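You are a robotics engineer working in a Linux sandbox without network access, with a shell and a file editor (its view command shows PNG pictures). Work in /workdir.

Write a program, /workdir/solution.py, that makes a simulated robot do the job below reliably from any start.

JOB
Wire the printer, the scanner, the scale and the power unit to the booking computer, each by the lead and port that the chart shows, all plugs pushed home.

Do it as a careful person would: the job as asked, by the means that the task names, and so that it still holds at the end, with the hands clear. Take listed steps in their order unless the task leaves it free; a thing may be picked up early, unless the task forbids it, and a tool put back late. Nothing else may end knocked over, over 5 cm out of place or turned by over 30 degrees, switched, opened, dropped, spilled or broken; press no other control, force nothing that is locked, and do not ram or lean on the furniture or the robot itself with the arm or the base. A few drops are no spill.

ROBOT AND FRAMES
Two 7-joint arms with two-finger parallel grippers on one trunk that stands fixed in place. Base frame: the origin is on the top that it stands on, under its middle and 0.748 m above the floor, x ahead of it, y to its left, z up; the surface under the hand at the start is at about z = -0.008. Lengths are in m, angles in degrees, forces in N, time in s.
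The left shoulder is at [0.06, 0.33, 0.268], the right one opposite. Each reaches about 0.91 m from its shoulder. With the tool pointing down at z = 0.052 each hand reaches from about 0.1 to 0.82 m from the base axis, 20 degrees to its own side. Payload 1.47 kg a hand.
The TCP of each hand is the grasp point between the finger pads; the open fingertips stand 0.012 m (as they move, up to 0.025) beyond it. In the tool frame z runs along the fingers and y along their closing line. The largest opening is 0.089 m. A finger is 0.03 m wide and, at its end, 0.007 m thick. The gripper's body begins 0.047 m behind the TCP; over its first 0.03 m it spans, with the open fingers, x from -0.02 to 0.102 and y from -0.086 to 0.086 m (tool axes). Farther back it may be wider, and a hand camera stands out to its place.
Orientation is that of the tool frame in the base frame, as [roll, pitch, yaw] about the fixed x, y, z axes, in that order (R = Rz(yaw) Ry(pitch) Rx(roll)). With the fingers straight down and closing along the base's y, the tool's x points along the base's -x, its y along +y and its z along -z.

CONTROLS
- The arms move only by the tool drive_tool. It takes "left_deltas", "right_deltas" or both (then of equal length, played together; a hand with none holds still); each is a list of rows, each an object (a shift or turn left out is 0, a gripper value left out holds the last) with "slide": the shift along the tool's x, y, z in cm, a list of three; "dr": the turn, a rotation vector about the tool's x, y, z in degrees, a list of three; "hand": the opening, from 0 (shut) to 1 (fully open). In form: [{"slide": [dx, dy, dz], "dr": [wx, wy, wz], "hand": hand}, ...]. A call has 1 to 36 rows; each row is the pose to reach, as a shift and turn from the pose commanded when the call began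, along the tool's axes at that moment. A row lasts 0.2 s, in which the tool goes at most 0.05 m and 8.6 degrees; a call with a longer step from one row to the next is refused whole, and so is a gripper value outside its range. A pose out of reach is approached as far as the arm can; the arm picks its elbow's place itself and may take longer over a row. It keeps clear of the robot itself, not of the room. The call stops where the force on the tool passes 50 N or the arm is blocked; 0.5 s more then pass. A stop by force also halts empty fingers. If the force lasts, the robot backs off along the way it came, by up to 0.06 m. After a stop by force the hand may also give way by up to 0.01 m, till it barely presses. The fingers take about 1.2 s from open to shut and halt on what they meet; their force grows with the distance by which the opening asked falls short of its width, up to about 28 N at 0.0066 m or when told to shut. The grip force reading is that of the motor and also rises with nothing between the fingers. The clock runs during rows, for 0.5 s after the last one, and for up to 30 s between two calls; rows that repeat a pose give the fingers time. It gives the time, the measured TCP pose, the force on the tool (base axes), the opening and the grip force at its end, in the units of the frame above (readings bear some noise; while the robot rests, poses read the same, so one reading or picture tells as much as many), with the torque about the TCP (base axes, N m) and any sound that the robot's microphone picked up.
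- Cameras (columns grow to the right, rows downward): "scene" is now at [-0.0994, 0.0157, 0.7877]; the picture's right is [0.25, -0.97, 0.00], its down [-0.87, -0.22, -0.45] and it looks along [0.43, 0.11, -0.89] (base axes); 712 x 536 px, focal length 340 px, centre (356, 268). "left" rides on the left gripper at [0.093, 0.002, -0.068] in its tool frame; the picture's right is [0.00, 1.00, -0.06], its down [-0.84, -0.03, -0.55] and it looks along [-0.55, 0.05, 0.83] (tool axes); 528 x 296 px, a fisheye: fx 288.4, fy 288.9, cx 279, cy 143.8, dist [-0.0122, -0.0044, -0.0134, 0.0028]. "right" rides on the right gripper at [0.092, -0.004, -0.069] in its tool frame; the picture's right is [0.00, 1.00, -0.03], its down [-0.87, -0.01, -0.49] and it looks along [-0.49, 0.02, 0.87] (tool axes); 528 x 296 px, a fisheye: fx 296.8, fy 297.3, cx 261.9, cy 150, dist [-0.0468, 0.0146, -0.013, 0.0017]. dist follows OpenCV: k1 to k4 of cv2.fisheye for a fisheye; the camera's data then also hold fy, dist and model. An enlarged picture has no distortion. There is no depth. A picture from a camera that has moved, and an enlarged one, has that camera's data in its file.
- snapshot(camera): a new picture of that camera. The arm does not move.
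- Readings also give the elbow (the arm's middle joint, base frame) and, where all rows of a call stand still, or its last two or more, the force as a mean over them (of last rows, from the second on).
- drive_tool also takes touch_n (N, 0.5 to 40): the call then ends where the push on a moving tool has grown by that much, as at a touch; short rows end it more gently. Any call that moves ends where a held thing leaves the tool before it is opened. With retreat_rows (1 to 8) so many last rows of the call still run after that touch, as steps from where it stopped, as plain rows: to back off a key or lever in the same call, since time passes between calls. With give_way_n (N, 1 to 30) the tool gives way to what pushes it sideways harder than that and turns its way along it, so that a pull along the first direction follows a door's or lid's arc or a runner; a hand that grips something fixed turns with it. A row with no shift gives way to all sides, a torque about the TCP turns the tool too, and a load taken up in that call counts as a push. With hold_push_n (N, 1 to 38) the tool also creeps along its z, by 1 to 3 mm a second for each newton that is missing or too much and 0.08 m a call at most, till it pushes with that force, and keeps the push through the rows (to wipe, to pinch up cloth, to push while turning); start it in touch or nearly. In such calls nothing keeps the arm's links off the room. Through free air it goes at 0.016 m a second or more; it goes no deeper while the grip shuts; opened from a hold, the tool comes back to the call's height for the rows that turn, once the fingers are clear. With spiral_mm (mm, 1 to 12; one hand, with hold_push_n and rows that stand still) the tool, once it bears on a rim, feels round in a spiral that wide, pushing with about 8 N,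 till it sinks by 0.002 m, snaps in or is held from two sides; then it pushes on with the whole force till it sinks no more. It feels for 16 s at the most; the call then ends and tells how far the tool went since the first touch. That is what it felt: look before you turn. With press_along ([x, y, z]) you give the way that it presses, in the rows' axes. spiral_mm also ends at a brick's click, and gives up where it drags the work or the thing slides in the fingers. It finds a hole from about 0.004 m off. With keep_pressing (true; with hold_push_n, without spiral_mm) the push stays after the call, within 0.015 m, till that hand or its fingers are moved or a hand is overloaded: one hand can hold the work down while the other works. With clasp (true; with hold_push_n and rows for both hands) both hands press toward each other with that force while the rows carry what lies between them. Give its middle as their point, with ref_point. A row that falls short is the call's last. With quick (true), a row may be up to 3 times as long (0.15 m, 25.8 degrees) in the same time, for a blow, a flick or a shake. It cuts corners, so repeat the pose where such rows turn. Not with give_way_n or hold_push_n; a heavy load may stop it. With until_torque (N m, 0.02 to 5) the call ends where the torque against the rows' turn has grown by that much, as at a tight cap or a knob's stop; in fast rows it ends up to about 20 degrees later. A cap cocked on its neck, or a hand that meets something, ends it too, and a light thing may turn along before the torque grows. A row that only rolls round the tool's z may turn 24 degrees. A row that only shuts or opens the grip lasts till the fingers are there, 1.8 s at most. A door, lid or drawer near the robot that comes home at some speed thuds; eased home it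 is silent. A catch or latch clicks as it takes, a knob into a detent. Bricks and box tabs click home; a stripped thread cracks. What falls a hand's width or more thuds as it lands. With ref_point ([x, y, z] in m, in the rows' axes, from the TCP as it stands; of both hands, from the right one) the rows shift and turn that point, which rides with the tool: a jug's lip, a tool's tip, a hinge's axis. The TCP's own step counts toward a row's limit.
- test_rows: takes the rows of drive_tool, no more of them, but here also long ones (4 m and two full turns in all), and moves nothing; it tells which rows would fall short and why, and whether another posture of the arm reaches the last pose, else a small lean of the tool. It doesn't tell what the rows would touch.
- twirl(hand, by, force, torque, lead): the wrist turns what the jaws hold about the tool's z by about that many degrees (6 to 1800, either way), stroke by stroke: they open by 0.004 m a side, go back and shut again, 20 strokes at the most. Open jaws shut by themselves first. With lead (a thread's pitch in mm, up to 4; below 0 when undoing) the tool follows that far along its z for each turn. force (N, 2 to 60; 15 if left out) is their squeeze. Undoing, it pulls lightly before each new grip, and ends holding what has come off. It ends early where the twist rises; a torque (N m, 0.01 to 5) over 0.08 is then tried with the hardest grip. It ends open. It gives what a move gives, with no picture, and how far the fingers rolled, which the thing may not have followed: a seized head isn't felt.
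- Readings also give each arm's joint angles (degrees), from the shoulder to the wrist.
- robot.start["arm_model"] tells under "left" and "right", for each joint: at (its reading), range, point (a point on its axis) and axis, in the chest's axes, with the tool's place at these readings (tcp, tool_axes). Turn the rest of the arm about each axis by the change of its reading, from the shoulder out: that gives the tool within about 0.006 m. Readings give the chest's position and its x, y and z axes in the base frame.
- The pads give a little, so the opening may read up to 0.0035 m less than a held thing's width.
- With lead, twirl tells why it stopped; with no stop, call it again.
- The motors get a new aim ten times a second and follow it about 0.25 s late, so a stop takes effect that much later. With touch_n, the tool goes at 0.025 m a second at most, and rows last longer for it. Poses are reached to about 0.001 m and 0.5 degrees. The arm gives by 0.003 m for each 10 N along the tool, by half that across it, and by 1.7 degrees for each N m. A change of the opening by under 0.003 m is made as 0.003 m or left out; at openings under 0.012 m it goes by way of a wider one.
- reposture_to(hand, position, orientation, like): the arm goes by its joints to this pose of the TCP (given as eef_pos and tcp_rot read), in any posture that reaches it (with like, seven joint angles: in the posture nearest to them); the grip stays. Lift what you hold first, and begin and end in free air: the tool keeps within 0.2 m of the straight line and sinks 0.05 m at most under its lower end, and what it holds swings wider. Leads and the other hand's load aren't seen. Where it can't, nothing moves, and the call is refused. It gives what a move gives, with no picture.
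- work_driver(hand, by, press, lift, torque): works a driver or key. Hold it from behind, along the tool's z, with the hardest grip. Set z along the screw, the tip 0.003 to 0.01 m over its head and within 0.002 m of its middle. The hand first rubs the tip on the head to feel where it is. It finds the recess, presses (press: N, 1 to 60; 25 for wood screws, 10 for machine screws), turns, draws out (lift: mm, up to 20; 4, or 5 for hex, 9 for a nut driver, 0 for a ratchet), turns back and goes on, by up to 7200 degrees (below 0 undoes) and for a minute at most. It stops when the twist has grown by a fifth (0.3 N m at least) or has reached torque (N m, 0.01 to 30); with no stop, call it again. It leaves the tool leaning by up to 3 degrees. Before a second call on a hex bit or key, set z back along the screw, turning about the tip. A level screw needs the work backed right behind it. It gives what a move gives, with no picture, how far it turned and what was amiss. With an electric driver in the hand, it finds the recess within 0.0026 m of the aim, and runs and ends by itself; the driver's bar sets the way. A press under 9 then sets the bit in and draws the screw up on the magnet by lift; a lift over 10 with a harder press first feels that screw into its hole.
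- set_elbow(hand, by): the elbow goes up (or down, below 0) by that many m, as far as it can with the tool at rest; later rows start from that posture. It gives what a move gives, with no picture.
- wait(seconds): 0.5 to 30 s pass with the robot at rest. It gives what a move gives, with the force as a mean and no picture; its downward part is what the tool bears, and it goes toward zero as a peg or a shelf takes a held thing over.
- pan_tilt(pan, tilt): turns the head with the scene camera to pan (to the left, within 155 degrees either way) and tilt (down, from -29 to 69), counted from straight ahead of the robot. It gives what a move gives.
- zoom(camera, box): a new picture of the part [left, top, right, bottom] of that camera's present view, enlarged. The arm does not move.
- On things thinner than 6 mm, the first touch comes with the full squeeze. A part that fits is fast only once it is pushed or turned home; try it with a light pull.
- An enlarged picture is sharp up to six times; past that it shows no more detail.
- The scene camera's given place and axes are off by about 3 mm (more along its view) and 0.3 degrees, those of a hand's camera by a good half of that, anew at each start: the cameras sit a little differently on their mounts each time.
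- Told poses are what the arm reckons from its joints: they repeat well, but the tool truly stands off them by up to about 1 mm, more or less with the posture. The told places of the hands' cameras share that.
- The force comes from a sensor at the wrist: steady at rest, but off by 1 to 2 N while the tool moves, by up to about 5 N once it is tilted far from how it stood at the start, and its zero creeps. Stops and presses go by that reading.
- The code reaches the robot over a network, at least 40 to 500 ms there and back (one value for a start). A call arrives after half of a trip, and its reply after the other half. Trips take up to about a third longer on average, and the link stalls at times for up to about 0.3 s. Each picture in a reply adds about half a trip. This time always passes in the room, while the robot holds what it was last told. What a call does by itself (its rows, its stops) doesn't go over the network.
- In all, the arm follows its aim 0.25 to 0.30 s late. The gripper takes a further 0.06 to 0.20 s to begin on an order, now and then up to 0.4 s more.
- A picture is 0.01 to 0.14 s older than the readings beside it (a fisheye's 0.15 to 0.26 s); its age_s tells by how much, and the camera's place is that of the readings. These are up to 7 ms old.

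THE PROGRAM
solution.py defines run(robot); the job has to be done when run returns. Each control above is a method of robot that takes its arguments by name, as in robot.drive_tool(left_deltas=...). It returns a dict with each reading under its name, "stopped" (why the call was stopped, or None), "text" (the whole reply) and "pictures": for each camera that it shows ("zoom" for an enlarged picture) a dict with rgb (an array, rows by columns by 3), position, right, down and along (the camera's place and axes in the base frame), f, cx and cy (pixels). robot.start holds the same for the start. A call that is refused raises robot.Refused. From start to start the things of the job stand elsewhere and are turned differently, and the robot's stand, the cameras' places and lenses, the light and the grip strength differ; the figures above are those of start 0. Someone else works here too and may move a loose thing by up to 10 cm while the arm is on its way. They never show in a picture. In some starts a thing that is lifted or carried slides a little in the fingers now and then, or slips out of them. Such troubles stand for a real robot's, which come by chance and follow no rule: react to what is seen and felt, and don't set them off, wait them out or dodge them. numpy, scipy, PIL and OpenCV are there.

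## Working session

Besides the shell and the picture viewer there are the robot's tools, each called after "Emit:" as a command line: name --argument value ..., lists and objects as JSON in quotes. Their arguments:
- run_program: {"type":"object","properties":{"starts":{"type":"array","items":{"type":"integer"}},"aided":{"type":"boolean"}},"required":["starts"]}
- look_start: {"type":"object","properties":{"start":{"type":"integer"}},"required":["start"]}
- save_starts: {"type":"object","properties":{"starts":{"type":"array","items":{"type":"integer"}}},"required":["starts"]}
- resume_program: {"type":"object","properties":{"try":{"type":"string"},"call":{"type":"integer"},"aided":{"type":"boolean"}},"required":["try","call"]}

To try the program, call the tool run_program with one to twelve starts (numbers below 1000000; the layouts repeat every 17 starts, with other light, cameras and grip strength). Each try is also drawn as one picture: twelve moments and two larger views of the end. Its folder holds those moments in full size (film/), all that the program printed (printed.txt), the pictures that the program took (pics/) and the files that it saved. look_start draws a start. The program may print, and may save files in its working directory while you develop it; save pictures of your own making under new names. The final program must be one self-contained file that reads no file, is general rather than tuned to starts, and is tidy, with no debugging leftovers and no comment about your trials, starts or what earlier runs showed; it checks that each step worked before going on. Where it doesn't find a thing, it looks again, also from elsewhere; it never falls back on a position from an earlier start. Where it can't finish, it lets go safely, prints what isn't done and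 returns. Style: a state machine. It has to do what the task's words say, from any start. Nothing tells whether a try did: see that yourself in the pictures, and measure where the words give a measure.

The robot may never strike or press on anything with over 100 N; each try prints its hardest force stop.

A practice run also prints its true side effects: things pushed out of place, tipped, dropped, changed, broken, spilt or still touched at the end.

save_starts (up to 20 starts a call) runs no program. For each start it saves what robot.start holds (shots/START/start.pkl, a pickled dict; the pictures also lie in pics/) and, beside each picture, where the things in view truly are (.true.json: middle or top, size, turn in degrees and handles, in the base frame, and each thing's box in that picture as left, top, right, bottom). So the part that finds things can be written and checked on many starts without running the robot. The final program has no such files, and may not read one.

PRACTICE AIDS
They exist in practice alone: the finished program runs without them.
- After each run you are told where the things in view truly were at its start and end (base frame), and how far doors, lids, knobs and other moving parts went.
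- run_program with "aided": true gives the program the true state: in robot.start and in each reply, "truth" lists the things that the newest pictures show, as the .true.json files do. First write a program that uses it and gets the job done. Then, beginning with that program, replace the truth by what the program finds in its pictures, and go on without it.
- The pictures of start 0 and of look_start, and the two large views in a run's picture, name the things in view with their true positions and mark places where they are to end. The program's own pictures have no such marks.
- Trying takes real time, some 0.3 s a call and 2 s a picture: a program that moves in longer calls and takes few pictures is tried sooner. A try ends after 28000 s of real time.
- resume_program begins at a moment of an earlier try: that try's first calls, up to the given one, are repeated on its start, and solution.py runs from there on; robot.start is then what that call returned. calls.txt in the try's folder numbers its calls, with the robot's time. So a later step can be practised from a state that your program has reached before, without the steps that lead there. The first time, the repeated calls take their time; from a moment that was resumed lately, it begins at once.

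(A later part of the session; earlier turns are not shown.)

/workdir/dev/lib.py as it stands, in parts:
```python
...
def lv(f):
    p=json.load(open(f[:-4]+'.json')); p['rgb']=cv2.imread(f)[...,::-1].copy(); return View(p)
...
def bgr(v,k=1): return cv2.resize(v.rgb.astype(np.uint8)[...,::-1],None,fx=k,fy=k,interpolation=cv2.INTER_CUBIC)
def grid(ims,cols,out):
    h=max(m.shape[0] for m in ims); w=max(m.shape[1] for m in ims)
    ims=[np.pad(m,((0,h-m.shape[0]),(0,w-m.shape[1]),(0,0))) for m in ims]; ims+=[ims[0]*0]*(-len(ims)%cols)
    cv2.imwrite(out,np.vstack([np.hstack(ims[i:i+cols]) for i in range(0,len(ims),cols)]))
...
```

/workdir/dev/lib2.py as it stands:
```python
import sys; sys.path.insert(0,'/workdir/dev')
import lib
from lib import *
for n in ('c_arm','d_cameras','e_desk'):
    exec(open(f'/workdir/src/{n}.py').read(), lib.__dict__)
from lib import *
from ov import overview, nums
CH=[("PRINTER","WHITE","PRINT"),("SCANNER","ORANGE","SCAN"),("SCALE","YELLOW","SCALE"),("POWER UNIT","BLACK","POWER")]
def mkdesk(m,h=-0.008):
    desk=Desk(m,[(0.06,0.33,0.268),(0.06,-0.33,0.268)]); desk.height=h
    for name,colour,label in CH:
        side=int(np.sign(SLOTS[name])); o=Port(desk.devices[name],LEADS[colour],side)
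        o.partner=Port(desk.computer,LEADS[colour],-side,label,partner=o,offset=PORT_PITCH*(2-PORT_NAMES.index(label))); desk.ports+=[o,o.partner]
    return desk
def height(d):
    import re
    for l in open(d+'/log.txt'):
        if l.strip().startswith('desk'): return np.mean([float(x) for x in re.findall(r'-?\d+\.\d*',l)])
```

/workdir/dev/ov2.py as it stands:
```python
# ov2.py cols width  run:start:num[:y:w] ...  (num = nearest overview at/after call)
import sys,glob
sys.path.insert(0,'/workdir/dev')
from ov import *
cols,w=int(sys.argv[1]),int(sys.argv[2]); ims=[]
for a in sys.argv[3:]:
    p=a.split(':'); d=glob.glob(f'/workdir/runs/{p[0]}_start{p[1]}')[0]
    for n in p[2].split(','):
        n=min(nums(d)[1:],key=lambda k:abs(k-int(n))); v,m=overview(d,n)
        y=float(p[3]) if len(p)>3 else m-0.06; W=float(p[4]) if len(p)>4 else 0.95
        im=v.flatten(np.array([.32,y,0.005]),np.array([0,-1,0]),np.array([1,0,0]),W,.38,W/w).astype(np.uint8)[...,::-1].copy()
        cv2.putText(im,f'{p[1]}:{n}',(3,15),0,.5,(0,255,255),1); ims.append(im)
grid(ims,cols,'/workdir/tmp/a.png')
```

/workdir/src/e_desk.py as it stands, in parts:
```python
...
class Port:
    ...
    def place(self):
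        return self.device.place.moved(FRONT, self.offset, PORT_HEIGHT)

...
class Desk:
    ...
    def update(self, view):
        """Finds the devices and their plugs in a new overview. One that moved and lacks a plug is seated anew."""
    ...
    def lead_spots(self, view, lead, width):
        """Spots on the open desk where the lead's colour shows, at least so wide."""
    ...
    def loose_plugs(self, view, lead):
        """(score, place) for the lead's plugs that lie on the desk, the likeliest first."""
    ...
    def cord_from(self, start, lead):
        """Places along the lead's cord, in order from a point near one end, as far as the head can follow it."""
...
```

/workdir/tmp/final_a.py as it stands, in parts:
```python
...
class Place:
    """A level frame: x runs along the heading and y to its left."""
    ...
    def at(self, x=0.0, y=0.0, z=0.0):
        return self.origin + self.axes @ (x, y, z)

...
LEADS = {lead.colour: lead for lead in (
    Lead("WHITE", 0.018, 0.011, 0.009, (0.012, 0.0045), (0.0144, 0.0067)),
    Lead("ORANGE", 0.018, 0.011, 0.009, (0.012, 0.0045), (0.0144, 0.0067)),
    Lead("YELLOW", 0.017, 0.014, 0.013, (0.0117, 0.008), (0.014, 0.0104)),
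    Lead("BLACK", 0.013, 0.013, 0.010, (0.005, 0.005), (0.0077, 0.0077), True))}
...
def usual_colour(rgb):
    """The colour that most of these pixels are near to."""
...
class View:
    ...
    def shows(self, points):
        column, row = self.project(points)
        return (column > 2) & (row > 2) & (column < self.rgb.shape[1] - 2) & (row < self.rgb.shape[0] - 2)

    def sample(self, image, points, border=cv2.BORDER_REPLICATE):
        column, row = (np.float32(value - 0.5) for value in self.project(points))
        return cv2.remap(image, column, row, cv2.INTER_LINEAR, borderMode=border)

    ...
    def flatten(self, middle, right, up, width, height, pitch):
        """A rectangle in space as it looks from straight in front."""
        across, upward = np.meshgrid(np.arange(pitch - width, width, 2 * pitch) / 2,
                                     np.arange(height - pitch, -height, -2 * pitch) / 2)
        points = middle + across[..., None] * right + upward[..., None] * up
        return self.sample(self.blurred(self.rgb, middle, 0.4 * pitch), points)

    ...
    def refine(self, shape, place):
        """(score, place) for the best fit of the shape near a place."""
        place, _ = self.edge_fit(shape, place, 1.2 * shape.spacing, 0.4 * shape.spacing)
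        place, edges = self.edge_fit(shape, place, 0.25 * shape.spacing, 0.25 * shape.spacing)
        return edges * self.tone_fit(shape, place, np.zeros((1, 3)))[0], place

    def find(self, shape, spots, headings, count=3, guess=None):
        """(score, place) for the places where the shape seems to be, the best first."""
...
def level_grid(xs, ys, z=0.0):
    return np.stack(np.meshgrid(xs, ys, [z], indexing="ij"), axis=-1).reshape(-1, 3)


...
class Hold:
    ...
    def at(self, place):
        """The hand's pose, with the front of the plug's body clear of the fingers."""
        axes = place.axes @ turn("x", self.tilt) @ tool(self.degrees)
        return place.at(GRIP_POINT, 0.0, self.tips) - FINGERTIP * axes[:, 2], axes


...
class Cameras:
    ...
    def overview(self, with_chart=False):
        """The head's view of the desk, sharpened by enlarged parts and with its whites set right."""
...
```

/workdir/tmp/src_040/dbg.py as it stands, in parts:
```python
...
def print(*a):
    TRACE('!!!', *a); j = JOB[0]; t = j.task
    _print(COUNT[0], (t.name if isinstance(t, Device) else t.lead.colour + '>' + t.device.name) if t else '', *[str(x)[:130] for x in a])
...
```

Emit:
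run_program --starts '[3001,3002,3003,3004,3005,3006]'

```text
start 3001: the program ran to its end; ended at 1938 s after 1062 calls; force stops 0; side effects: none; picture: runs/041_start3001/film.png
truly, at the start (base frame, m): white lead middle [0.282, 0.031, 0.003]; white plug middle [0.297, 0.246, 0.005], turned 26.0 degrees; white plug middle [0.267, -0.184, 0.005], turned -155.0 degrees; orange lead middle [0.353, 0.117, 0.003]; orange plug middle [0.387, 0.326, 0.005], turned -9.0 degrees; orange plug middle [0.319, -0.092, 0.005], turned 172.0 degrees; yellow lead middle [0.337, -0.094, 0.003]; yellow plug middle [0.393, 0.092, 0.007], turned -44.0 degrees; yellow plug middle [0.312, -0.295, 0.007], turned 169.0 degrees; black lead middle [0.202, -0.193, 0.003]; black plug middle [0.253, 0.033, 0.006], turned -42.0 degrees; black plug middle [0.274, -0.416, 0.006], turned -138.0 degrees; desk scanner middle [0.492, 0.192, 0.083], turned -111.0 degrees; desk scale middle [0.438, -0.23, 0.035], turned -101.0 degrees; booking computer middle [0.473, -0.011, 0.032], turned -101.0 degrees; waybill printer middle [0.507, 0.336, 0.055], turned -108.0 degrees
truly, at the end (base frame, m): white lead middle [0.335, 0.2, 0.018]; white plug middle [0.45, 0.324, 0.035], turned -96.0 degrees; white plug middle [0.423, 0.084, 0.035], turned -94.0 degrees; orange lead middle [0.327, 0.094, 0.016]; orange plug middle [0.435, 0.189, 0.035], turned -96.0 degrees; orange plug middle [0.414, -0.008, 0.035], turned -94.0 degrees; yellow lead middle [0.31, -0.158, 0.018]; yellow plug middle [0.411, -0.053, 0.036], turned -96.0 degrees; yellow plug middle [0.392, -0.228, 0.036], turned -96.0 degrees; black lead middle [0.279, -0.233, 0.015]; black plug middle [0.405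, -0.099, 0.035], turned -96.0 degrees; black plug middle [0.376, -0.365, 0.036], turned -96.0 degrees
lift_device: the left arm was stopped: stopped in row 3 (left hand): the force on the tool changed by as much as was asked; the commanded pose now lies on the row's line, as far along as the tool got
lift_device: the left arm was stopped: stopped in row 3 (left hand): the force on the tool changed by as much as was asked; the commanded pose now lies on the row's line, as far along as the tool got
aim_plug: the plug's tip does not meet the front where it should
reel_in: the cord is not in the fingers by itself
reel_in: the cord is not in the fingers by itself
reel_in: the cord is not in the fingers by itself
fetch_plug: the left arm was stopped: stopped in row 9 (left hand): the force on the tool changed by as much as was asked; the commanded pose now lies on the row's line, as far along as the tool got
find_ports: a port is not where it should be
All plugs are home.

start 3002: the program ran to its end; ended at 1087 s after 714 calls; force stops 0; side effects: none; picture: runs/041_start3002/film.png
truly, at the start (base frame, m): white lead middle [0.3, 0.211, -0.003]; white plug middle [0.359, 0.435, -0.001], turned -15.0 degrees; white plug middle [0.241, -0.013, -0.001], turned 165.0 degrees; orange lead middle [0.253, 0.038, -0.001]; orange plug middle [0.342, 0.211, -0.001], turned -59.0 degrees; orange plug middle [0.185, -0.154, -0.001], turned 144.0 degrees; yellow lead middle [0.29, -0.139, -0.003]; yellow plug middle [0.354, 0.039, 0.001], turned -15.0 degrees; yellow plug middle [0.346, -0.289, 0.001], turned -114.0 degrees; black lead middle [0.29, -0.174, 0.0]; black plug middle [0.326, 0.069, 0.0], turned -8.0 degrees; black plug middle [0.25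, -0.415, 0.0], turned 162.0 degrees; desk scanner middle [0.458, 0.187, 0.077], turned -111.0 degrees; waybill printer middle [0.471, 0.347, 0.049], turned -133.0 degrees; booking computer middle [0.474, -0.02, 0.026], turned -94.0 degrees; desk scale middle [0.458, -0.242, 0.029], turned -94.0 degrees
truly, at the end (base frame, m): white lead middle [0.312, 0.203, 0.011]; white plug middle [0.429, 0.31, 0.029], turned -94.0 degrees; white plug middle [0.412, 0.076, 0.029], turned -94.0 degrees; orange lead middle [0.31, 0.091, 0.011]; orange plug middle [0.419, 0.175, 0.029], turned -94.0 degrees; orange plug middle [0.405, -0.015, 0.03], turned -94.0 degrees; yellow lead middle [0.297, -0.14, 0.012]; yellow plug middle [0.404, -0.061, 0.029], turned -94.0 degrees; yellow plug middle [0.391, -0.237, 0.029], turned -94.0 degrees; black lead middle [0.278, -0.228, 0.009]; black plug middle [0.399, -0.107, 0.029], turned -94.0 degrees; black plug middle [0.38, -0.375, 0.029], turned -94.0 degrees
All plugs are home.

start 3003: the program ran to its end; ended at 1228 s after 802 calls; force stops 0; side effects: none; picture: runs/041_start3003/film.png
truly, at the start (base frame, m): white lead middle [0.164, 0.122, -0.005]; white plug middle [0.235, 0.321, -0.002], turned 14.0 degrees; white plug middle [0.18, -0.078, -0.002], turned -142.0 degrees; orange lead middle [0.292, 0.166, -0.005]; orange plug middle [0.305, 0.356, -0.002], turned -29.0 degrees; orange plug middle [0.314, -0.026, -0.002], turned 157.0 degrees; yellow lead middle [0.346, -0.072, -0.004]; yellow plug middle [0.388, 0.122, -0.001], turned -26.0 degrees; yellow plug middle [0.325, -0.271, -0.001], turned 165.0 degrees; black lead middle [0.25, -0.107, -0.004]; black plug middle [0.255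, 0.138, -0.001], turned -5.0 degrees; black plug middle [0.25, -0.351, -0.001], turned -179.0 degrees; desk scanner middle [0.406, 0.244, 0.075], turned -90.0 degrees; waybill printer middle [0.422, 0.406, 0.048], turned -111.0 degrees; desk scale middle [0.445, -0.187, 0.028], turned -95.0 degrees; booking computer middle [0.474, 0.045, 0.024], turned -92.0 degrees
truly, at the end (base frame, m): white lead middle [0.304, 0.265, 0.009]; white plug middle [0.415, 0.378, 0.028], turned -92.0 degrees; white plug middle [0.408, 0.138, 0.028], turned -92.0 degrees; orange lead middle [0.307, 0.156, 0.01]; orange plug middle [0.411, 0.253, 0.028], turned -92.0 degrees; orange plug middle [0.405, 0.047, 0.028], turned -92.0 degrees; yellow lead middle [0.304, -0.087, 0.01]; yellow plug middle [0.405, 0.001, 0.028], turned -92.0 degrees; yellow plug middle [0.4, -0.188, 0.028], turned -92.0 degrees; black lead middle [0.289, -0.175, 0.008]; black plug middle [0.402, -0.045, 0.028], turned -92.0 degrees; black plug middle [0.394, -0.321, 0.028], turned -92.0 degrees
survey: the writing could not be read
lift_device: the left arm was stopped: stopped in row 5 (left hand): the held thing left the tool; the commanded pose is now the measured one
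All plugs are home.

start 3004: the program ran to its end; ended at 2143 s after 1062 calls; force stops 0; side effects: none; picture: runs/041_start3004/film.png
truly, at the start (base frame, m): white lead middle [0.258, -0.17, -0.001]; white plug middle [0.297, 0.021, 0.001], turned -51.0 degrees; white plug middle [0.21, -0.362, 0.001], turned 130.0 degrees; orange lead middle [0.366, -0.164, -0.001]; orange plug middle [0.336, 0.04, 0.001], turned 12.0 degrees; orange plug middle [0.397, -0.36, 0.001], turned -155.0 degrees; yellow lead middle [0.391, -0.424, -0.001]; yellow plug middle [0.362, -0.225, 0.003], turned 3.0 degrees; yellow plug middle [0.364, -0.612, 0.003], turned 143.0 degrees; black lead middle [0.306, -0.368, -0.001]; black plug middle [0.297, -0.121, 0.002], turned 2.0 degrees; black plug middle [0.315, -0.614, 0.002], turned -178.0 degrees; desk scanner middle [0.432, -0.059, 0.079], turned -85.0 degrees; desk scale middle [0.494, -0.475, 0.031], turned -83.0 degrees; waybill printer middle [0.467, 0.077, 0.051], turned -83.0 degrees; booking computer middle [0.476, -0.251, 0.028], turned -86.0 degrees
truly, at the end (base frame, m): white lead middle [0.302, -0.041, 0.013]; white plug middle [0.403, 0.073, 0.032], turned -87.0 degrees; white plug middle [0.416, -0.163, 0.032], turned -87.0 degrees; orange lead middle [0.294, -0.188, 0.009]; orange plug middle [0.41, -0.058, 0.032], turned -87.0 degrees; orange plug middle [0.25, -0.361, 0.001], turned -160.0 degrees; yellow lead middle [0.334, -0.385, 0.015]; yellow plug middle [0.425, -0.301, 0.032], turned -88.0 degrees; yellow plug middle [0.436, -0.477, 0.032], turned -87.0 degrees; black lead middle [0.313, -0.449, 0.005]; black plug middle [0.286, -0.21, 0.002], turned 0.0 degrees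; black plug middle [0.441, -0.613, 0.032], turned -87.0 degrees
lift_device: the right arm was stopped: stopped in row 12 (right hand): the held thing left the tool; the commanded pose is now the measured one
reel_in: neither the BLACK plug nor its cord can be got at
reel_in: neither the ORANGE plug nor its cord can be got at
reel_in: neither the BLACK plug nor its cord can be got at
reel_in: neither the ORANGE plug nor its cord can be got at
reel_in: neither the BLACK plug nor its cord can be got at
reel_in: neither the ORANGE plug nor its cord can be got at
reel_in: neither the BLACK plug nor its cord can be got at
reel_in: neither the ORANGE plug nor its cord can be got at
reel_in: neither the BLACK plug nor its cord can be got at
reel_in: neither the ORANGE plug nor its cord can be got at
reel_in: neither the BLACK plug nor its cord can be got at
reel_in: neither the ORANGE plug nor its cord can be got at
reel_in: neither the BLACK plug nor its cord can be got at
reel_in: neither the ORANGE plug nor its cord can be got at
Not done: the ORANGE lead at the COMPUTER, the BLACK lead at the COMPUTER.

start 3005: the program ran to its end; ended at 1287 s after 718 calls; force stops 0; side effects: none; picture: runs/041_start3005/film.png
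truly, at the start (base frame, m): white lead middle [0.35, 0.097, -0.004]; white plug middle [0.271, 0.31, -0.001], turned 35.0 degrees; white plug middle [0.353, -0.117, -0.001], turned 148.0 degrees; orange lead middle [0.245, 0.102, -0.004]; orange plug middle [0.233, 0.314, -0.001], turned 1.0 degrees; orange plug middle [0.26, -0.109, -0.001], turned -176.0 degrees; yellow lead middle [0.286, -0.052, -0.003]; yellow plug middle [0.265, 0.15, 0.0], turned 6.0 degrees; yellow plug middle [0.341, -0.241, 0.0], turned -137.0 degrees; black lead middle [0.272, -0.03, -0.004]; black plug middle [0.25, 0.216, 0.0], turned 3.0 degrees; black plug middle [0.296, -0.275, 0.0], turned -175.0 degrees; desk scanner middle [0.443, 0.233, 0.076], turned -83.0 degrees; desk scale middle [0.48, -0.18, 0.029], turned -93.0 degrees; waybill printer middle [0.434, 0.376, 0.049], turned -87.0 degrees; booking computer middle [0.481, 0.038, 0.025], turned -85.0 degrees
truly, at the end (base frame, m): white lead middle [0.288, 0.242, 0.009]; white plug middle [0.384, 0.37, 0.029], turned -85.0 degrees; white plug middle [0.405, 0.123, 0.029], turned -85.0 degrees; orange lead middle [0.303, 0.125, 0.011]; orange plug middle [0.396, 0.231, 0.029], turned -85.0 degrees; orange plug middle [0.413, 0.032, 0.029], turned -85.0 degrees; yellow lead middle [0.324, -0.102, 0.011]; yellow plug middle [0.419, -0.014, 0.029], turned -85.0 degrees; yellow plug middle [0.433, -0.187, 0.029], turned -85.0 degrees; black lead middle [0.319, -0.201, 0.009]; black plug middle [0.421, -0.06, 0.029], turned -85.0 degrees; black plug middle [0.443, -0.327, 0.029], turned -85.0 degrees
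All plugs are home.

start 3006: the program ran to its end; ended at 2293 s after 1454 calls; force stops 0; side effects: none; picture: runs/041_start3006/film.png
truly, at the start (base frame, m): white lead middle [0.172, 0.155, -0.002]; white plug middle [0.188, 0.374, -0.001], turned 18.0 degrees; white plug middle [0.125, -0.057, -0.001], turned -156.0 degrees; orange lead middle [0.228, 0.104, -0.003]; orange plug middle [0.164, 0.305, -0.001], turned 18.0 degrees; orange plug middle [0.291, -0.098, -0.001], turned -162.0 degrees; yellow lead middle [0.384, -0.148, -0.003]; yellow plug middle [0.383, 0.056, 0.001], turned 0.0 degrees; yellow plug middle [0.386, -0.351, 0.001], turned -180.0 degrees; black lead middle [0.286, -0.12, -0.003]; black plug middle [0.315, 0.124, 0.0], turned 6.0 degrees; black plug middle [0.249, -0.362, 0.0], turned 162.0 degrees; desk scanner middle [0.454, 0.212, 0.077], turned -91.0 degrees; waybill printer middle [0.406, 0.382, 0.049], turned -53.0 degrees; desk scale middle [0.457, -0.202, 0.029], turned -89.0 degrees; booking computer middle [0.465, 0.02, 0.026], turned -88.0 degrees
truly, at the end (base frame, m): white lead middle [0.337, 0.086, 0.01]; white plug middle [0.258, 0.154, 0.003], turned 97.0 degrees; white plug middle [0.393, 0.108, 0.03], turned -86.0 degrees; orange lead middle [0.328, 0.153, 0.006]; orange plug middle [0.389, 0.209, 0.029], turned -87.0 degrees; orange plug middle [0.396, 0.017, 0.029], turned -88.0 degrees; yellow lead middle [0.337, -0.098, 0.018]; yellow plug middle [0.4, -0.029, 0.03], turned -88.0 degrees; yellow plug middle [0.405, -0.208, 0.03], turned -87.0 degrees; black lead middle [0.344, -0.153, 0.021]; black plug middle [0.4, -0.074, 0.03], turned -91.0 degrees; black plug middle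 [0.409, -0.349, 0.03], turned -94.0 degrees
reel_in: neither the WHITE plug nor its cord can be got at
reel_in: neither the WHITE plug nor its cord can be got at
reel_in: neither the WHITE plug nor its cord can be got at
reel_in: neither the WHITE plug nor its cord can be got at
reel_in: neither the WHITE plug nor its cord can be got at
reel_in: neither the WHITE plug nor its cord can be got at
reel_in: neither the BLACK plug nor its cord can be got at
reel_in: neither the WHITE plug nor its cord can be got at
reel_in: neither the BLACK plug nor its cord can be got at
fetch_plug: the fingers do not get down beside the plug
reel_in: the right arm was stopped: stopped in row 11 (right hand): the force on the tool changed by as much as was asked; the commanded pose now lies on the row's line, as far along as the tool got
fetch_plug: the fingers do not get down beside the plug
reel_in: the right arm was stopped: stopped in row 5 (right hand): the force on the tool changed by as much as was asked; the commanded pose now lies on the row's line, as far along as the tool got
reel_in: the cord is not in the fingers by itself
fetch_plug: the left arm was stopped: stopped in row 10 (left hand): the force on the tool changed by as much as was asked; the commanded pose now lies on the row's line, as far along as the tool got
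Not done: the WHITE lead at the PRINTER.
```

```bash
cd /workdir; for s in 3001 3004 3006; do python dev/ov.py 041 $s; done; head -5 runs/041_start3004/calls.txt | cut -c1-200; ls runs/041_start3004
```

```text
[0, 4, 35, 211, 231, 325, 382, 441, 504, 559, 590, 646, 686, 741, 799, 818, 837, 856, 888, 954, 1020, 1060, 1115]
[0, 4, 34, 226, 277, 344, 410, 470, 526, 565, 628, 708, 771, 795, 820, 844, 869, 893, 918, 942, 967, 991, 1016, 1040, 1065, 1089, 1114]
[0, 4, 35, 234, 274, 334, 398, 474, 539, 597, 623, 649, 675, 702, 727, 752, 774, 815, 844, 856, 881, 893, 939, 962, 1010, 1069, 1097, 1132, 1163, 1219, 1276, 1305, 1333, 1352, 1386, 1446, 1478, 1505]
1 3.5 s reposture_to
2 7.6 s reposture_to
3 8.1 s snapshot
4 8.9 s zoom
5 9.7 s zoom
calls.txt
film
film.png
pics
printed.txt
solution.py
```

```bash
cd /workdir && python dev/ov2.py 3 640 041:3004:226,277,344,410,470,526,565,628,708,771,795,1114 && echo ok
```

```text
ok
```

View /workdir/tmp/a.png

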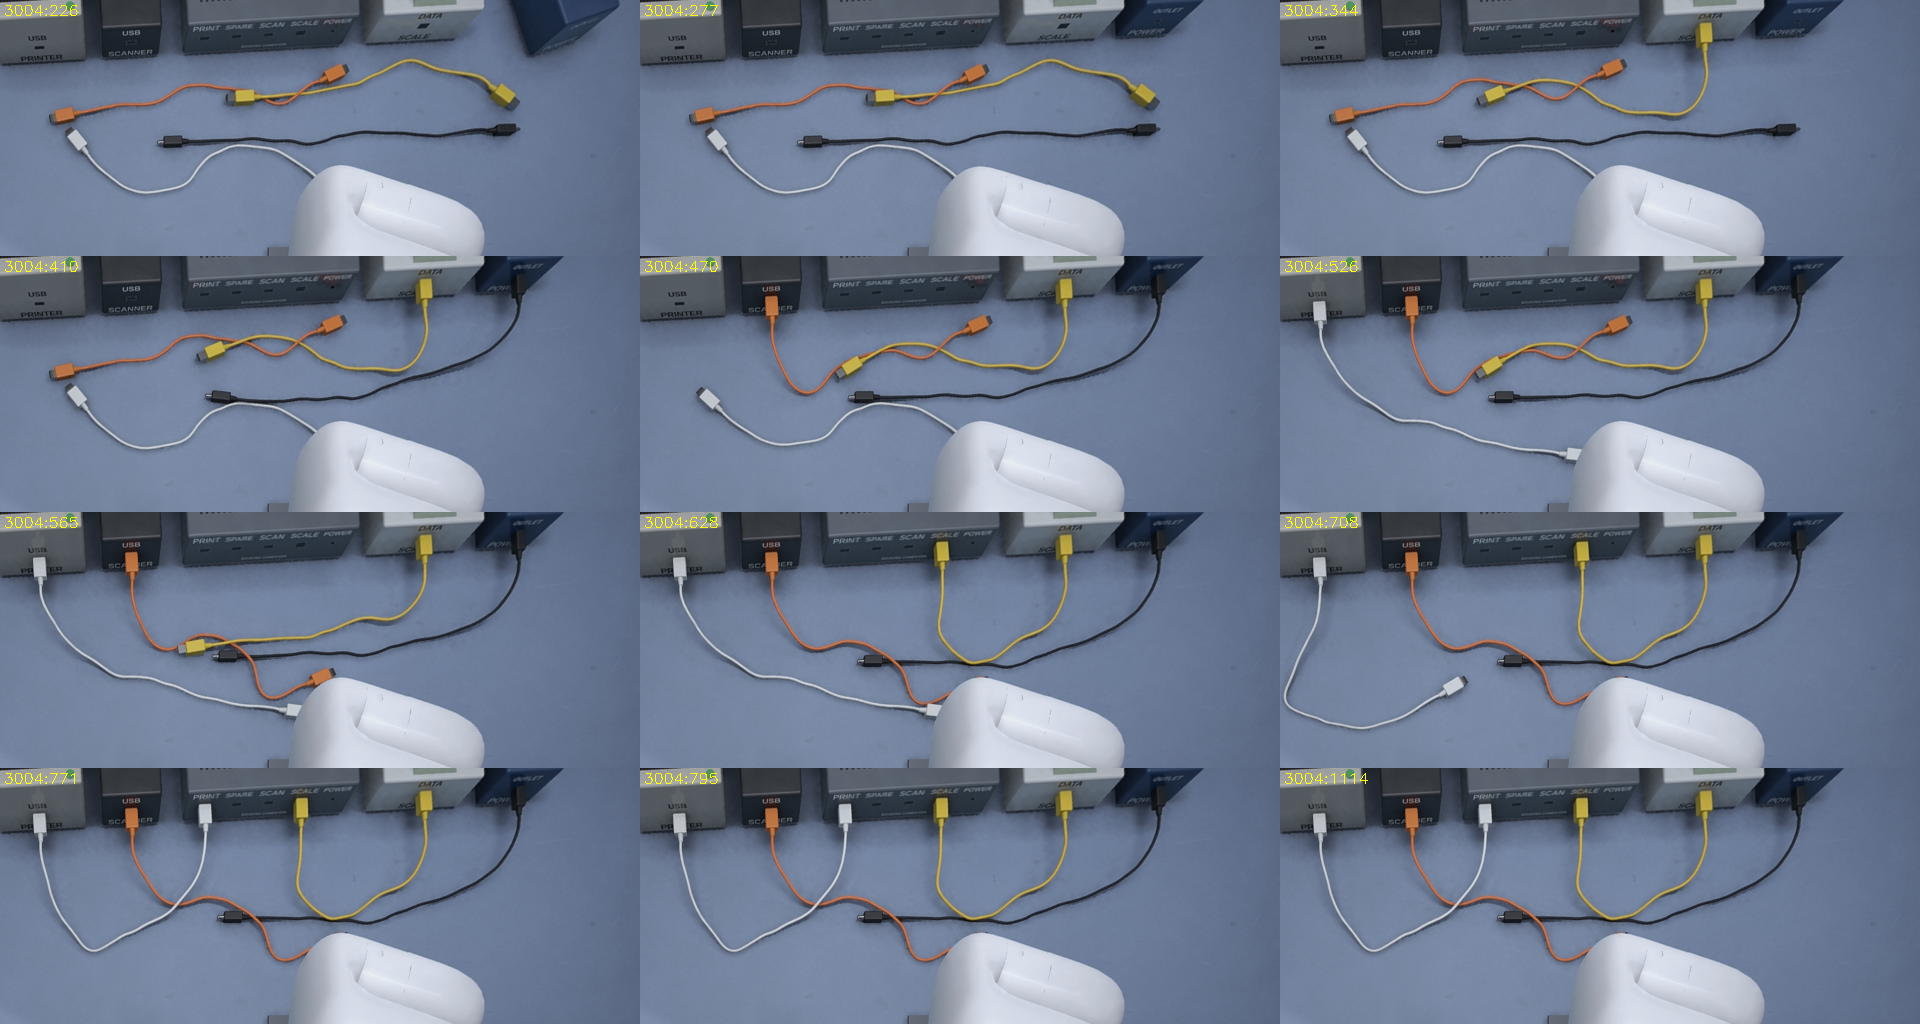

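```bash
cd /workdir && cat > tmp/t30.py <<'EOF'
import sys,time; sys.path.insert(0,'/workdir/dev')
from lib2 import *
import lib; lib.TRACE=lambda *a:None
r,s,ns,h=sys.argv[1].split(':'); d=glob.glob(f'/workdir/runs/{r}_start{s}')[0]
for n in map(int,ns.split(',')):
    v,m=overview(d,n); desk=mkdesk(m,float(h))
    c2=usual_colour(v.flatten((0.32, m, 0.0), *np.eye(3)[:2], 0.14, 0.8, 0.005))
    print(n,'desk',v.desk_colour.round(),c2.round(),v.balance.round(3)); v.desk_colour=c2
    desk.update(v); desk.row=desk.computer.place
    for c,lead in LEADS.items():
        p=[p for p in desk.ports if p.lead is lead and not p.label][0]
        print('  ',c,[(round(float(a),2),q.origin[:2].round(3).tolist(),round(q.heading)) for a,q in desk.loose_plugs(v,lead)],len(desk.cord_from(p.place.at(-0.08),lead)))
EOF
python tmp/t30.py 041:3004:526,565,628,771,795:-0.0045; ls runs/041_start3004/pics | grep png | sort -n | awk -F_ '$1>=771 && $1<=825' | tr '\n' ' '; sed -n 720,775p runs/041_start3004/calls.txt | awk '{printf "%s %s %s; ", $1,$2,$4}'
```

```text
526 desk [114. 129. 157.] [114. 129. 157.] [1.014 1.    0.912]
   WHITE [(0.22, [0.216, -0.294], -97)] 21
   ORANGE [(0.54, [0.409, -0.367], -66)] 15
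   YELLOW [(0.38, [0.346, -0.18], 122)] 14
   BLACK [(0.54, [0.302, -0.198], 90), (0.15, [0.34, -0.553], -71)] 22
565 desk [113. 129. 157.] [113. 129. 157.] [1.014 1.    0.912]
   WHITE [(0.18, [0.22, -0.288], -94)] 21
   ORANGE [] 12
   YELLOW [(0.3, [0.309, -0.155], 99)] 15
   BLACK [] 22
628 desk [114. 129. 157.] [114. 129. 157.] [1.014 1.    0.912]
   WHITE [(0.22, [0.22, -0.288], -94), (0.13, [0.077, 0.276], 16)] 24
   ORANGE [] 12
   YELLOW [] 17
   BLACK [] 28
771 desk [113. 129. 157.] [113. 129. 157.] [1.014 1.    0.912]
   WHITE [(0.14, [0.064, 0.276], -179)] 21
   ORANGE [] 14
   YELLOW [] 15
   BLACK [] 29
795 desk [113. 129. 157.] [113. 129. 157.] [1.014 1.    0.912]
   WHITE [(0.12, [0.056, -0.278], 193)] 23
   ORANGE [] 14
   YELLOW [] 15
   BLACK [] 28
771_scene.png 772_zoom.png 773_zoom.png 774_zoom.png 778_right.png 782_right.png 786_right.png 790_right.png 795_scene.png 796_zoom.png 797_zoom.png 798_zoom.png 802_right.png 806_right.png 810_right.png 815_left.png 820_scene.png 821_zoom.png 822_zoom.png 823_zoom.png 720 1549.2 drive_tool; 721 1551.3 drive_tool; 722 1553.9 reposture_to; 723 1554.5 snapshot; 724 1555.2 zoom; 725 1556.1 zoom; 726 1556.9 zoom; 727 1565.8 reposture_to; 728 1566.4 test_rows; 729 1568.2 drive_tool; 730 1568.7 snapshot; 731 1571.3 reposture_to; 732 1572.0 test_rows; 733 1573.8 drive_tool; 734 1574.3 snapshot; 735 1577.1 reposture_to; 736 1577.6 test_rows; 737 1579.5 drive_tool; 738 1580.0 snapshot; 739 1584.3 reposture_to; 740 1586.9 reposture_to; 741 1587.4 test_rows; 742 1589.3 drive_tool; 743 1589.7 snapshot; 744 1593.0 drive_tool; 745 1594.5 drive_tool; 746 1596.6 drive_tool; 747 1599.1 reposture_to; 748 1599.6 snapshot; 749 1600.4 zoom; 750 1601.2 zoom; 751 1602.0 zoom; 752 1611.9 reposture_to; 753 1612.4 test_rows; 754 1614.4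 drive_tool; 755 1614.9 snapshot; 756 1618.0 reposture_to; 757 1618.6 test_rows; 758 1620.5 drive_tool; 759 1621.0 snapshot; 760 1624.8 reposture_to; 761 1625.3 test_rows; 762 1627.2 drive_tool; 763 1627.8 snapshot; 764 1631.2 reposture_to; 765 1631.8 test_rows; 766 1633.8 drive_tool; 767 1634.3 snapshot; 768 1637.2 drive_tool; 769 1638.8 drive_tool; 770 1640.9 drive_tool; 771 1643.5 reposture_to; 772 1643.9 snapshot; 773 1644.7 zoom; 774 1645.5 zoom; 775 1646.2 zoom; 
```

```bash
cd /workdir && cat >> dev/lib2.py <<'EOF'
def handview(d,name,ov,m):
    view=lv(f'{d}/pics/{name}.png')
    desk = level_grid(np.arange(0.1, 0.39, 0.01), m + np.arange(-0.6, 0.45, 0.01)); desk = desk[view.shows(desk)]
    view.desk_colour = usual_colour(view.sample(view.rgb, desk[None]) if len(desk) > 100 else view.rgb)
    dc=ov.desk_colour*ov.balance; view.balance = dc / view.desk_colour * view.desk_colour[1] / dc[1]
    return view
def short(f): return [(round(float(a),2),q.origin[:2].round(3).tolist(),round(q.heading)) for a,q in f]
def grey(a): return np.dstack([(a*255).astype(np.uint8)]*3)
EOF
cat > tmp/t31.py <<'EOF'
import sys,time; sys.path.insert(0,'/workdir/dev')
from lib2 import *
import lib; lib.TRACE=lambda *a:None
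d='/workdir/runs/041_start3004'; v,m=overview(d,771); desk=mkdesk(m,-0.0045); desk.update(v); desk.row=desk.computer.place
print({k:(x.place.origin[:2].round(3).tolist(),round(x.place.heading)) for k,x in desk.devices.items()},[bool(p.filled) for p in desk.ports])
lead=LEADS['BLACK']; sp=desk.lead_spots(v,lead,0.005); print(len(sp),np.linalg.norm(sp[:,:2]-(0.286,-0.21),axis=1).min())
print(short(v.find(lead.plug,sp,np.arange(-180,180,15),6)), short([v.refine(lead.plug,Place(np.array([0.286,-0.21,-0.0045]),90))]))
ims=[]
for n in '778_right 782_right 786_right 790_right 802_right 806_right'.split():
    w=handview(d,n,v,m); print(n,w.desk_colour.round(),short(desk.loose_plugs(w,lead)),short(desk.loose_plugs(w,LEADS['ORANGE']))); ims.append(bgr(w))
grid(ims,3,'/workdir/tmp/a.png')
EOF
python tmp/t31.py
```

```text
{'COMPUTER': ([0.494, -0.253], 3), 'SCALE': ([0.508, -0.475], 3), 'SCANNER': ([0.481, -0.056], 4), 'PRINTER': ([0.477, 0.075], 4), 'POWER UNIT': ([0.514, -0.611], 2)} [True, True, True, False, True, True, True, False]
898 0.0011425838423410883
[(0.29, [0.286, -0.27], 91), (0.27, [0.323, -0.532], 112), (0.14, [0.285, -0.227], -85)] [(0.27, [0.29, -0.212], 90)]
778_right [105. 123. 147.] [(0.21, [0.019, -0.046], -155), (0.12, [-0.02, 0.093], 117)] []
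782_right [121. 141. 168.] [(0.22, [0.003, -0.384], 160)] [(0.44, [0.25, -0.363], -71)]
786_right [141. 164. 195.] [(0.14, [0.136, -0.289], 96), (0.12, [0.046, 0.002], 103)] [(0.19, [0.249, -0.362], -69)]
790_right [128. 149. 178.] [] [(0.15, [0.249, -0.362], -68)]
802_right [132. 154. 183.] [] [(0.27, [0.25, -0.362], -70)]
806_right [120. 141. 167.] [] [(0.23, [0.249, -0.361], -70)]
```

View /workdir/tmp/a.png

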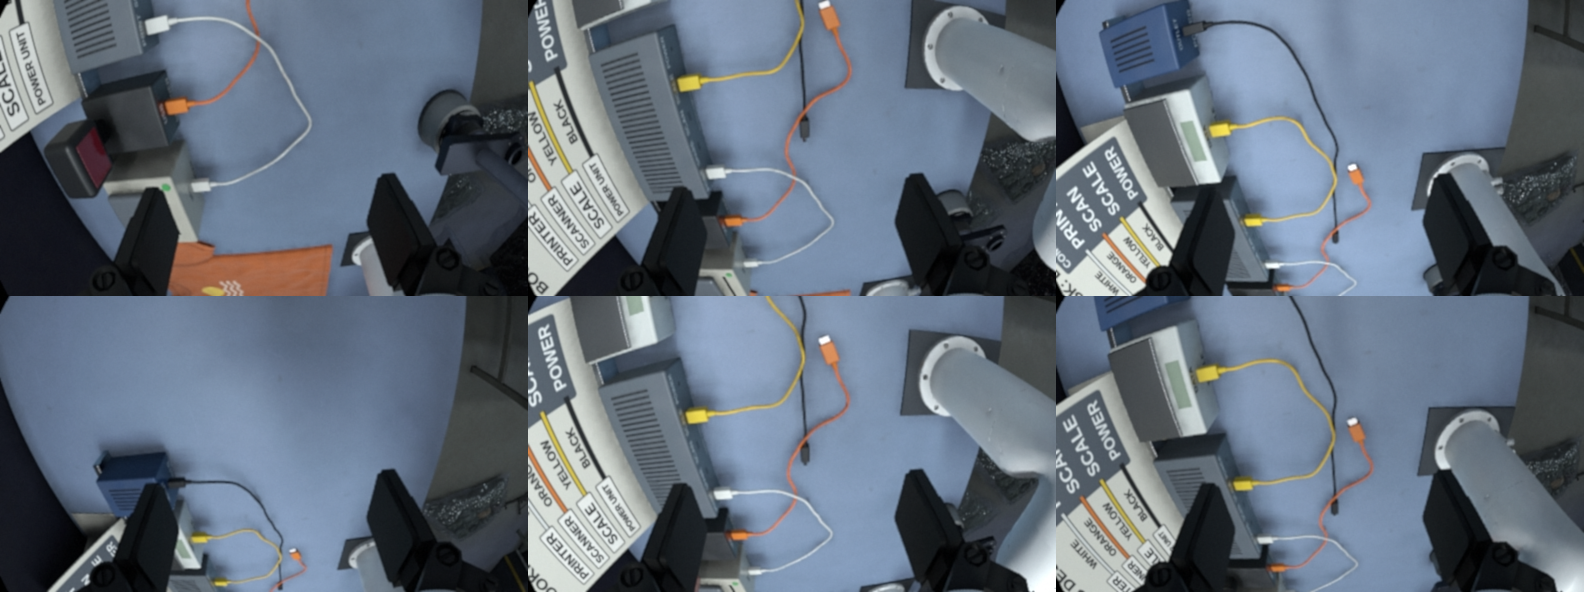

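```bash
cd /workdir && python dev/ov2.py 3 640 041:3006:234,274,334,398,474,539,597,774,815,939,1010,1069,1163,1276,1505 && echo ok; ls runs/040_start1000/pics | grep -c true
```

```text
ok
0
```

View /workdir/tmp/a.png

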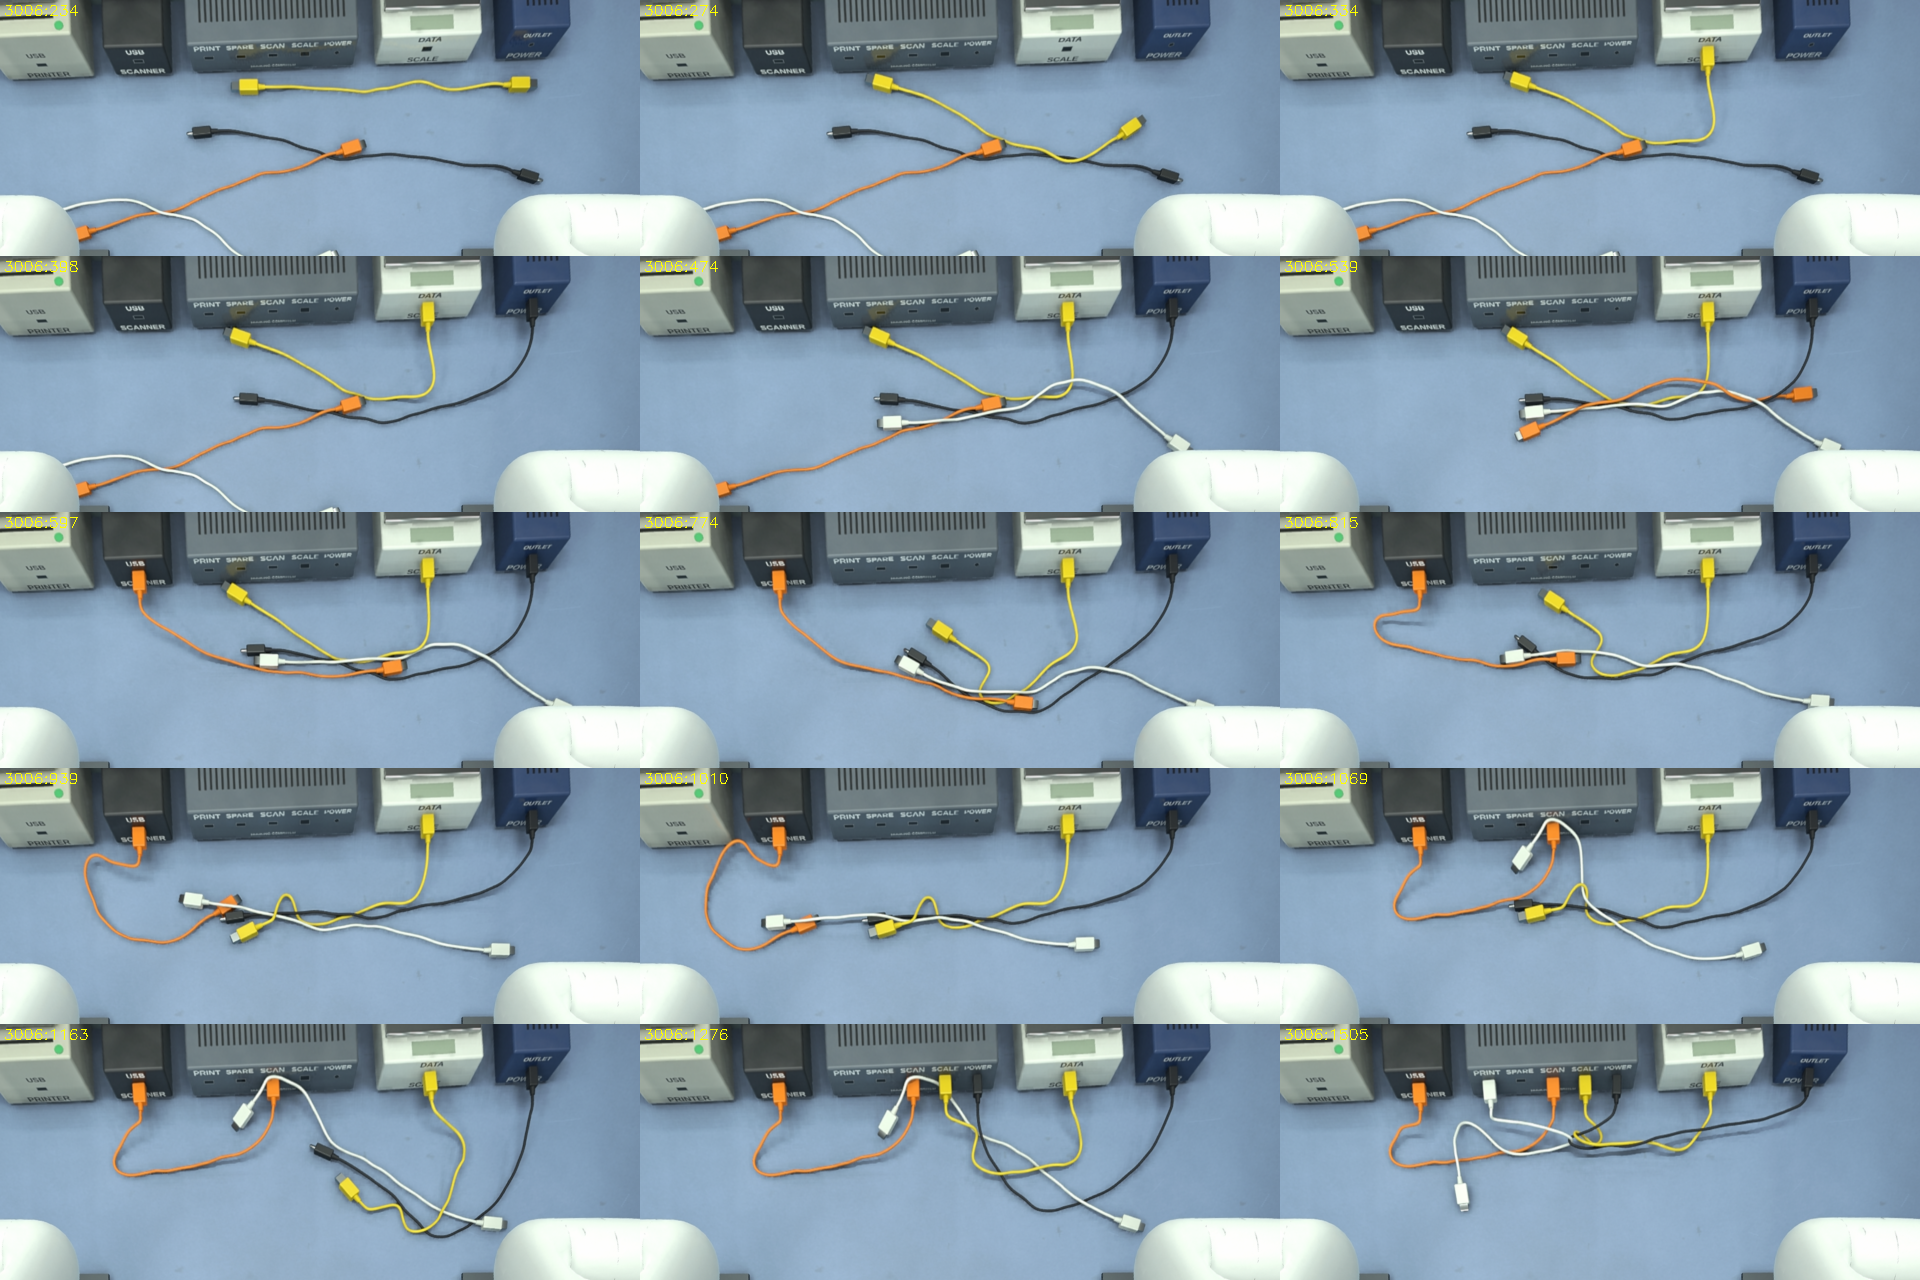

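```bash
cd /workdir && sed -i 's/np.array(\[.32,y,0.005\])/np.array([float(os.environ.get("X",.32)),y,0.005])/; s/^import sys,glob/import sys,glob,os/' dev/ov2.py && X=0.39 python dev/ov2.py 3 600 041:3001:35,211,231,325,559,590,646,686,741,799,856,888,954,1020,1115 && echo ok
```

```text
ok
```

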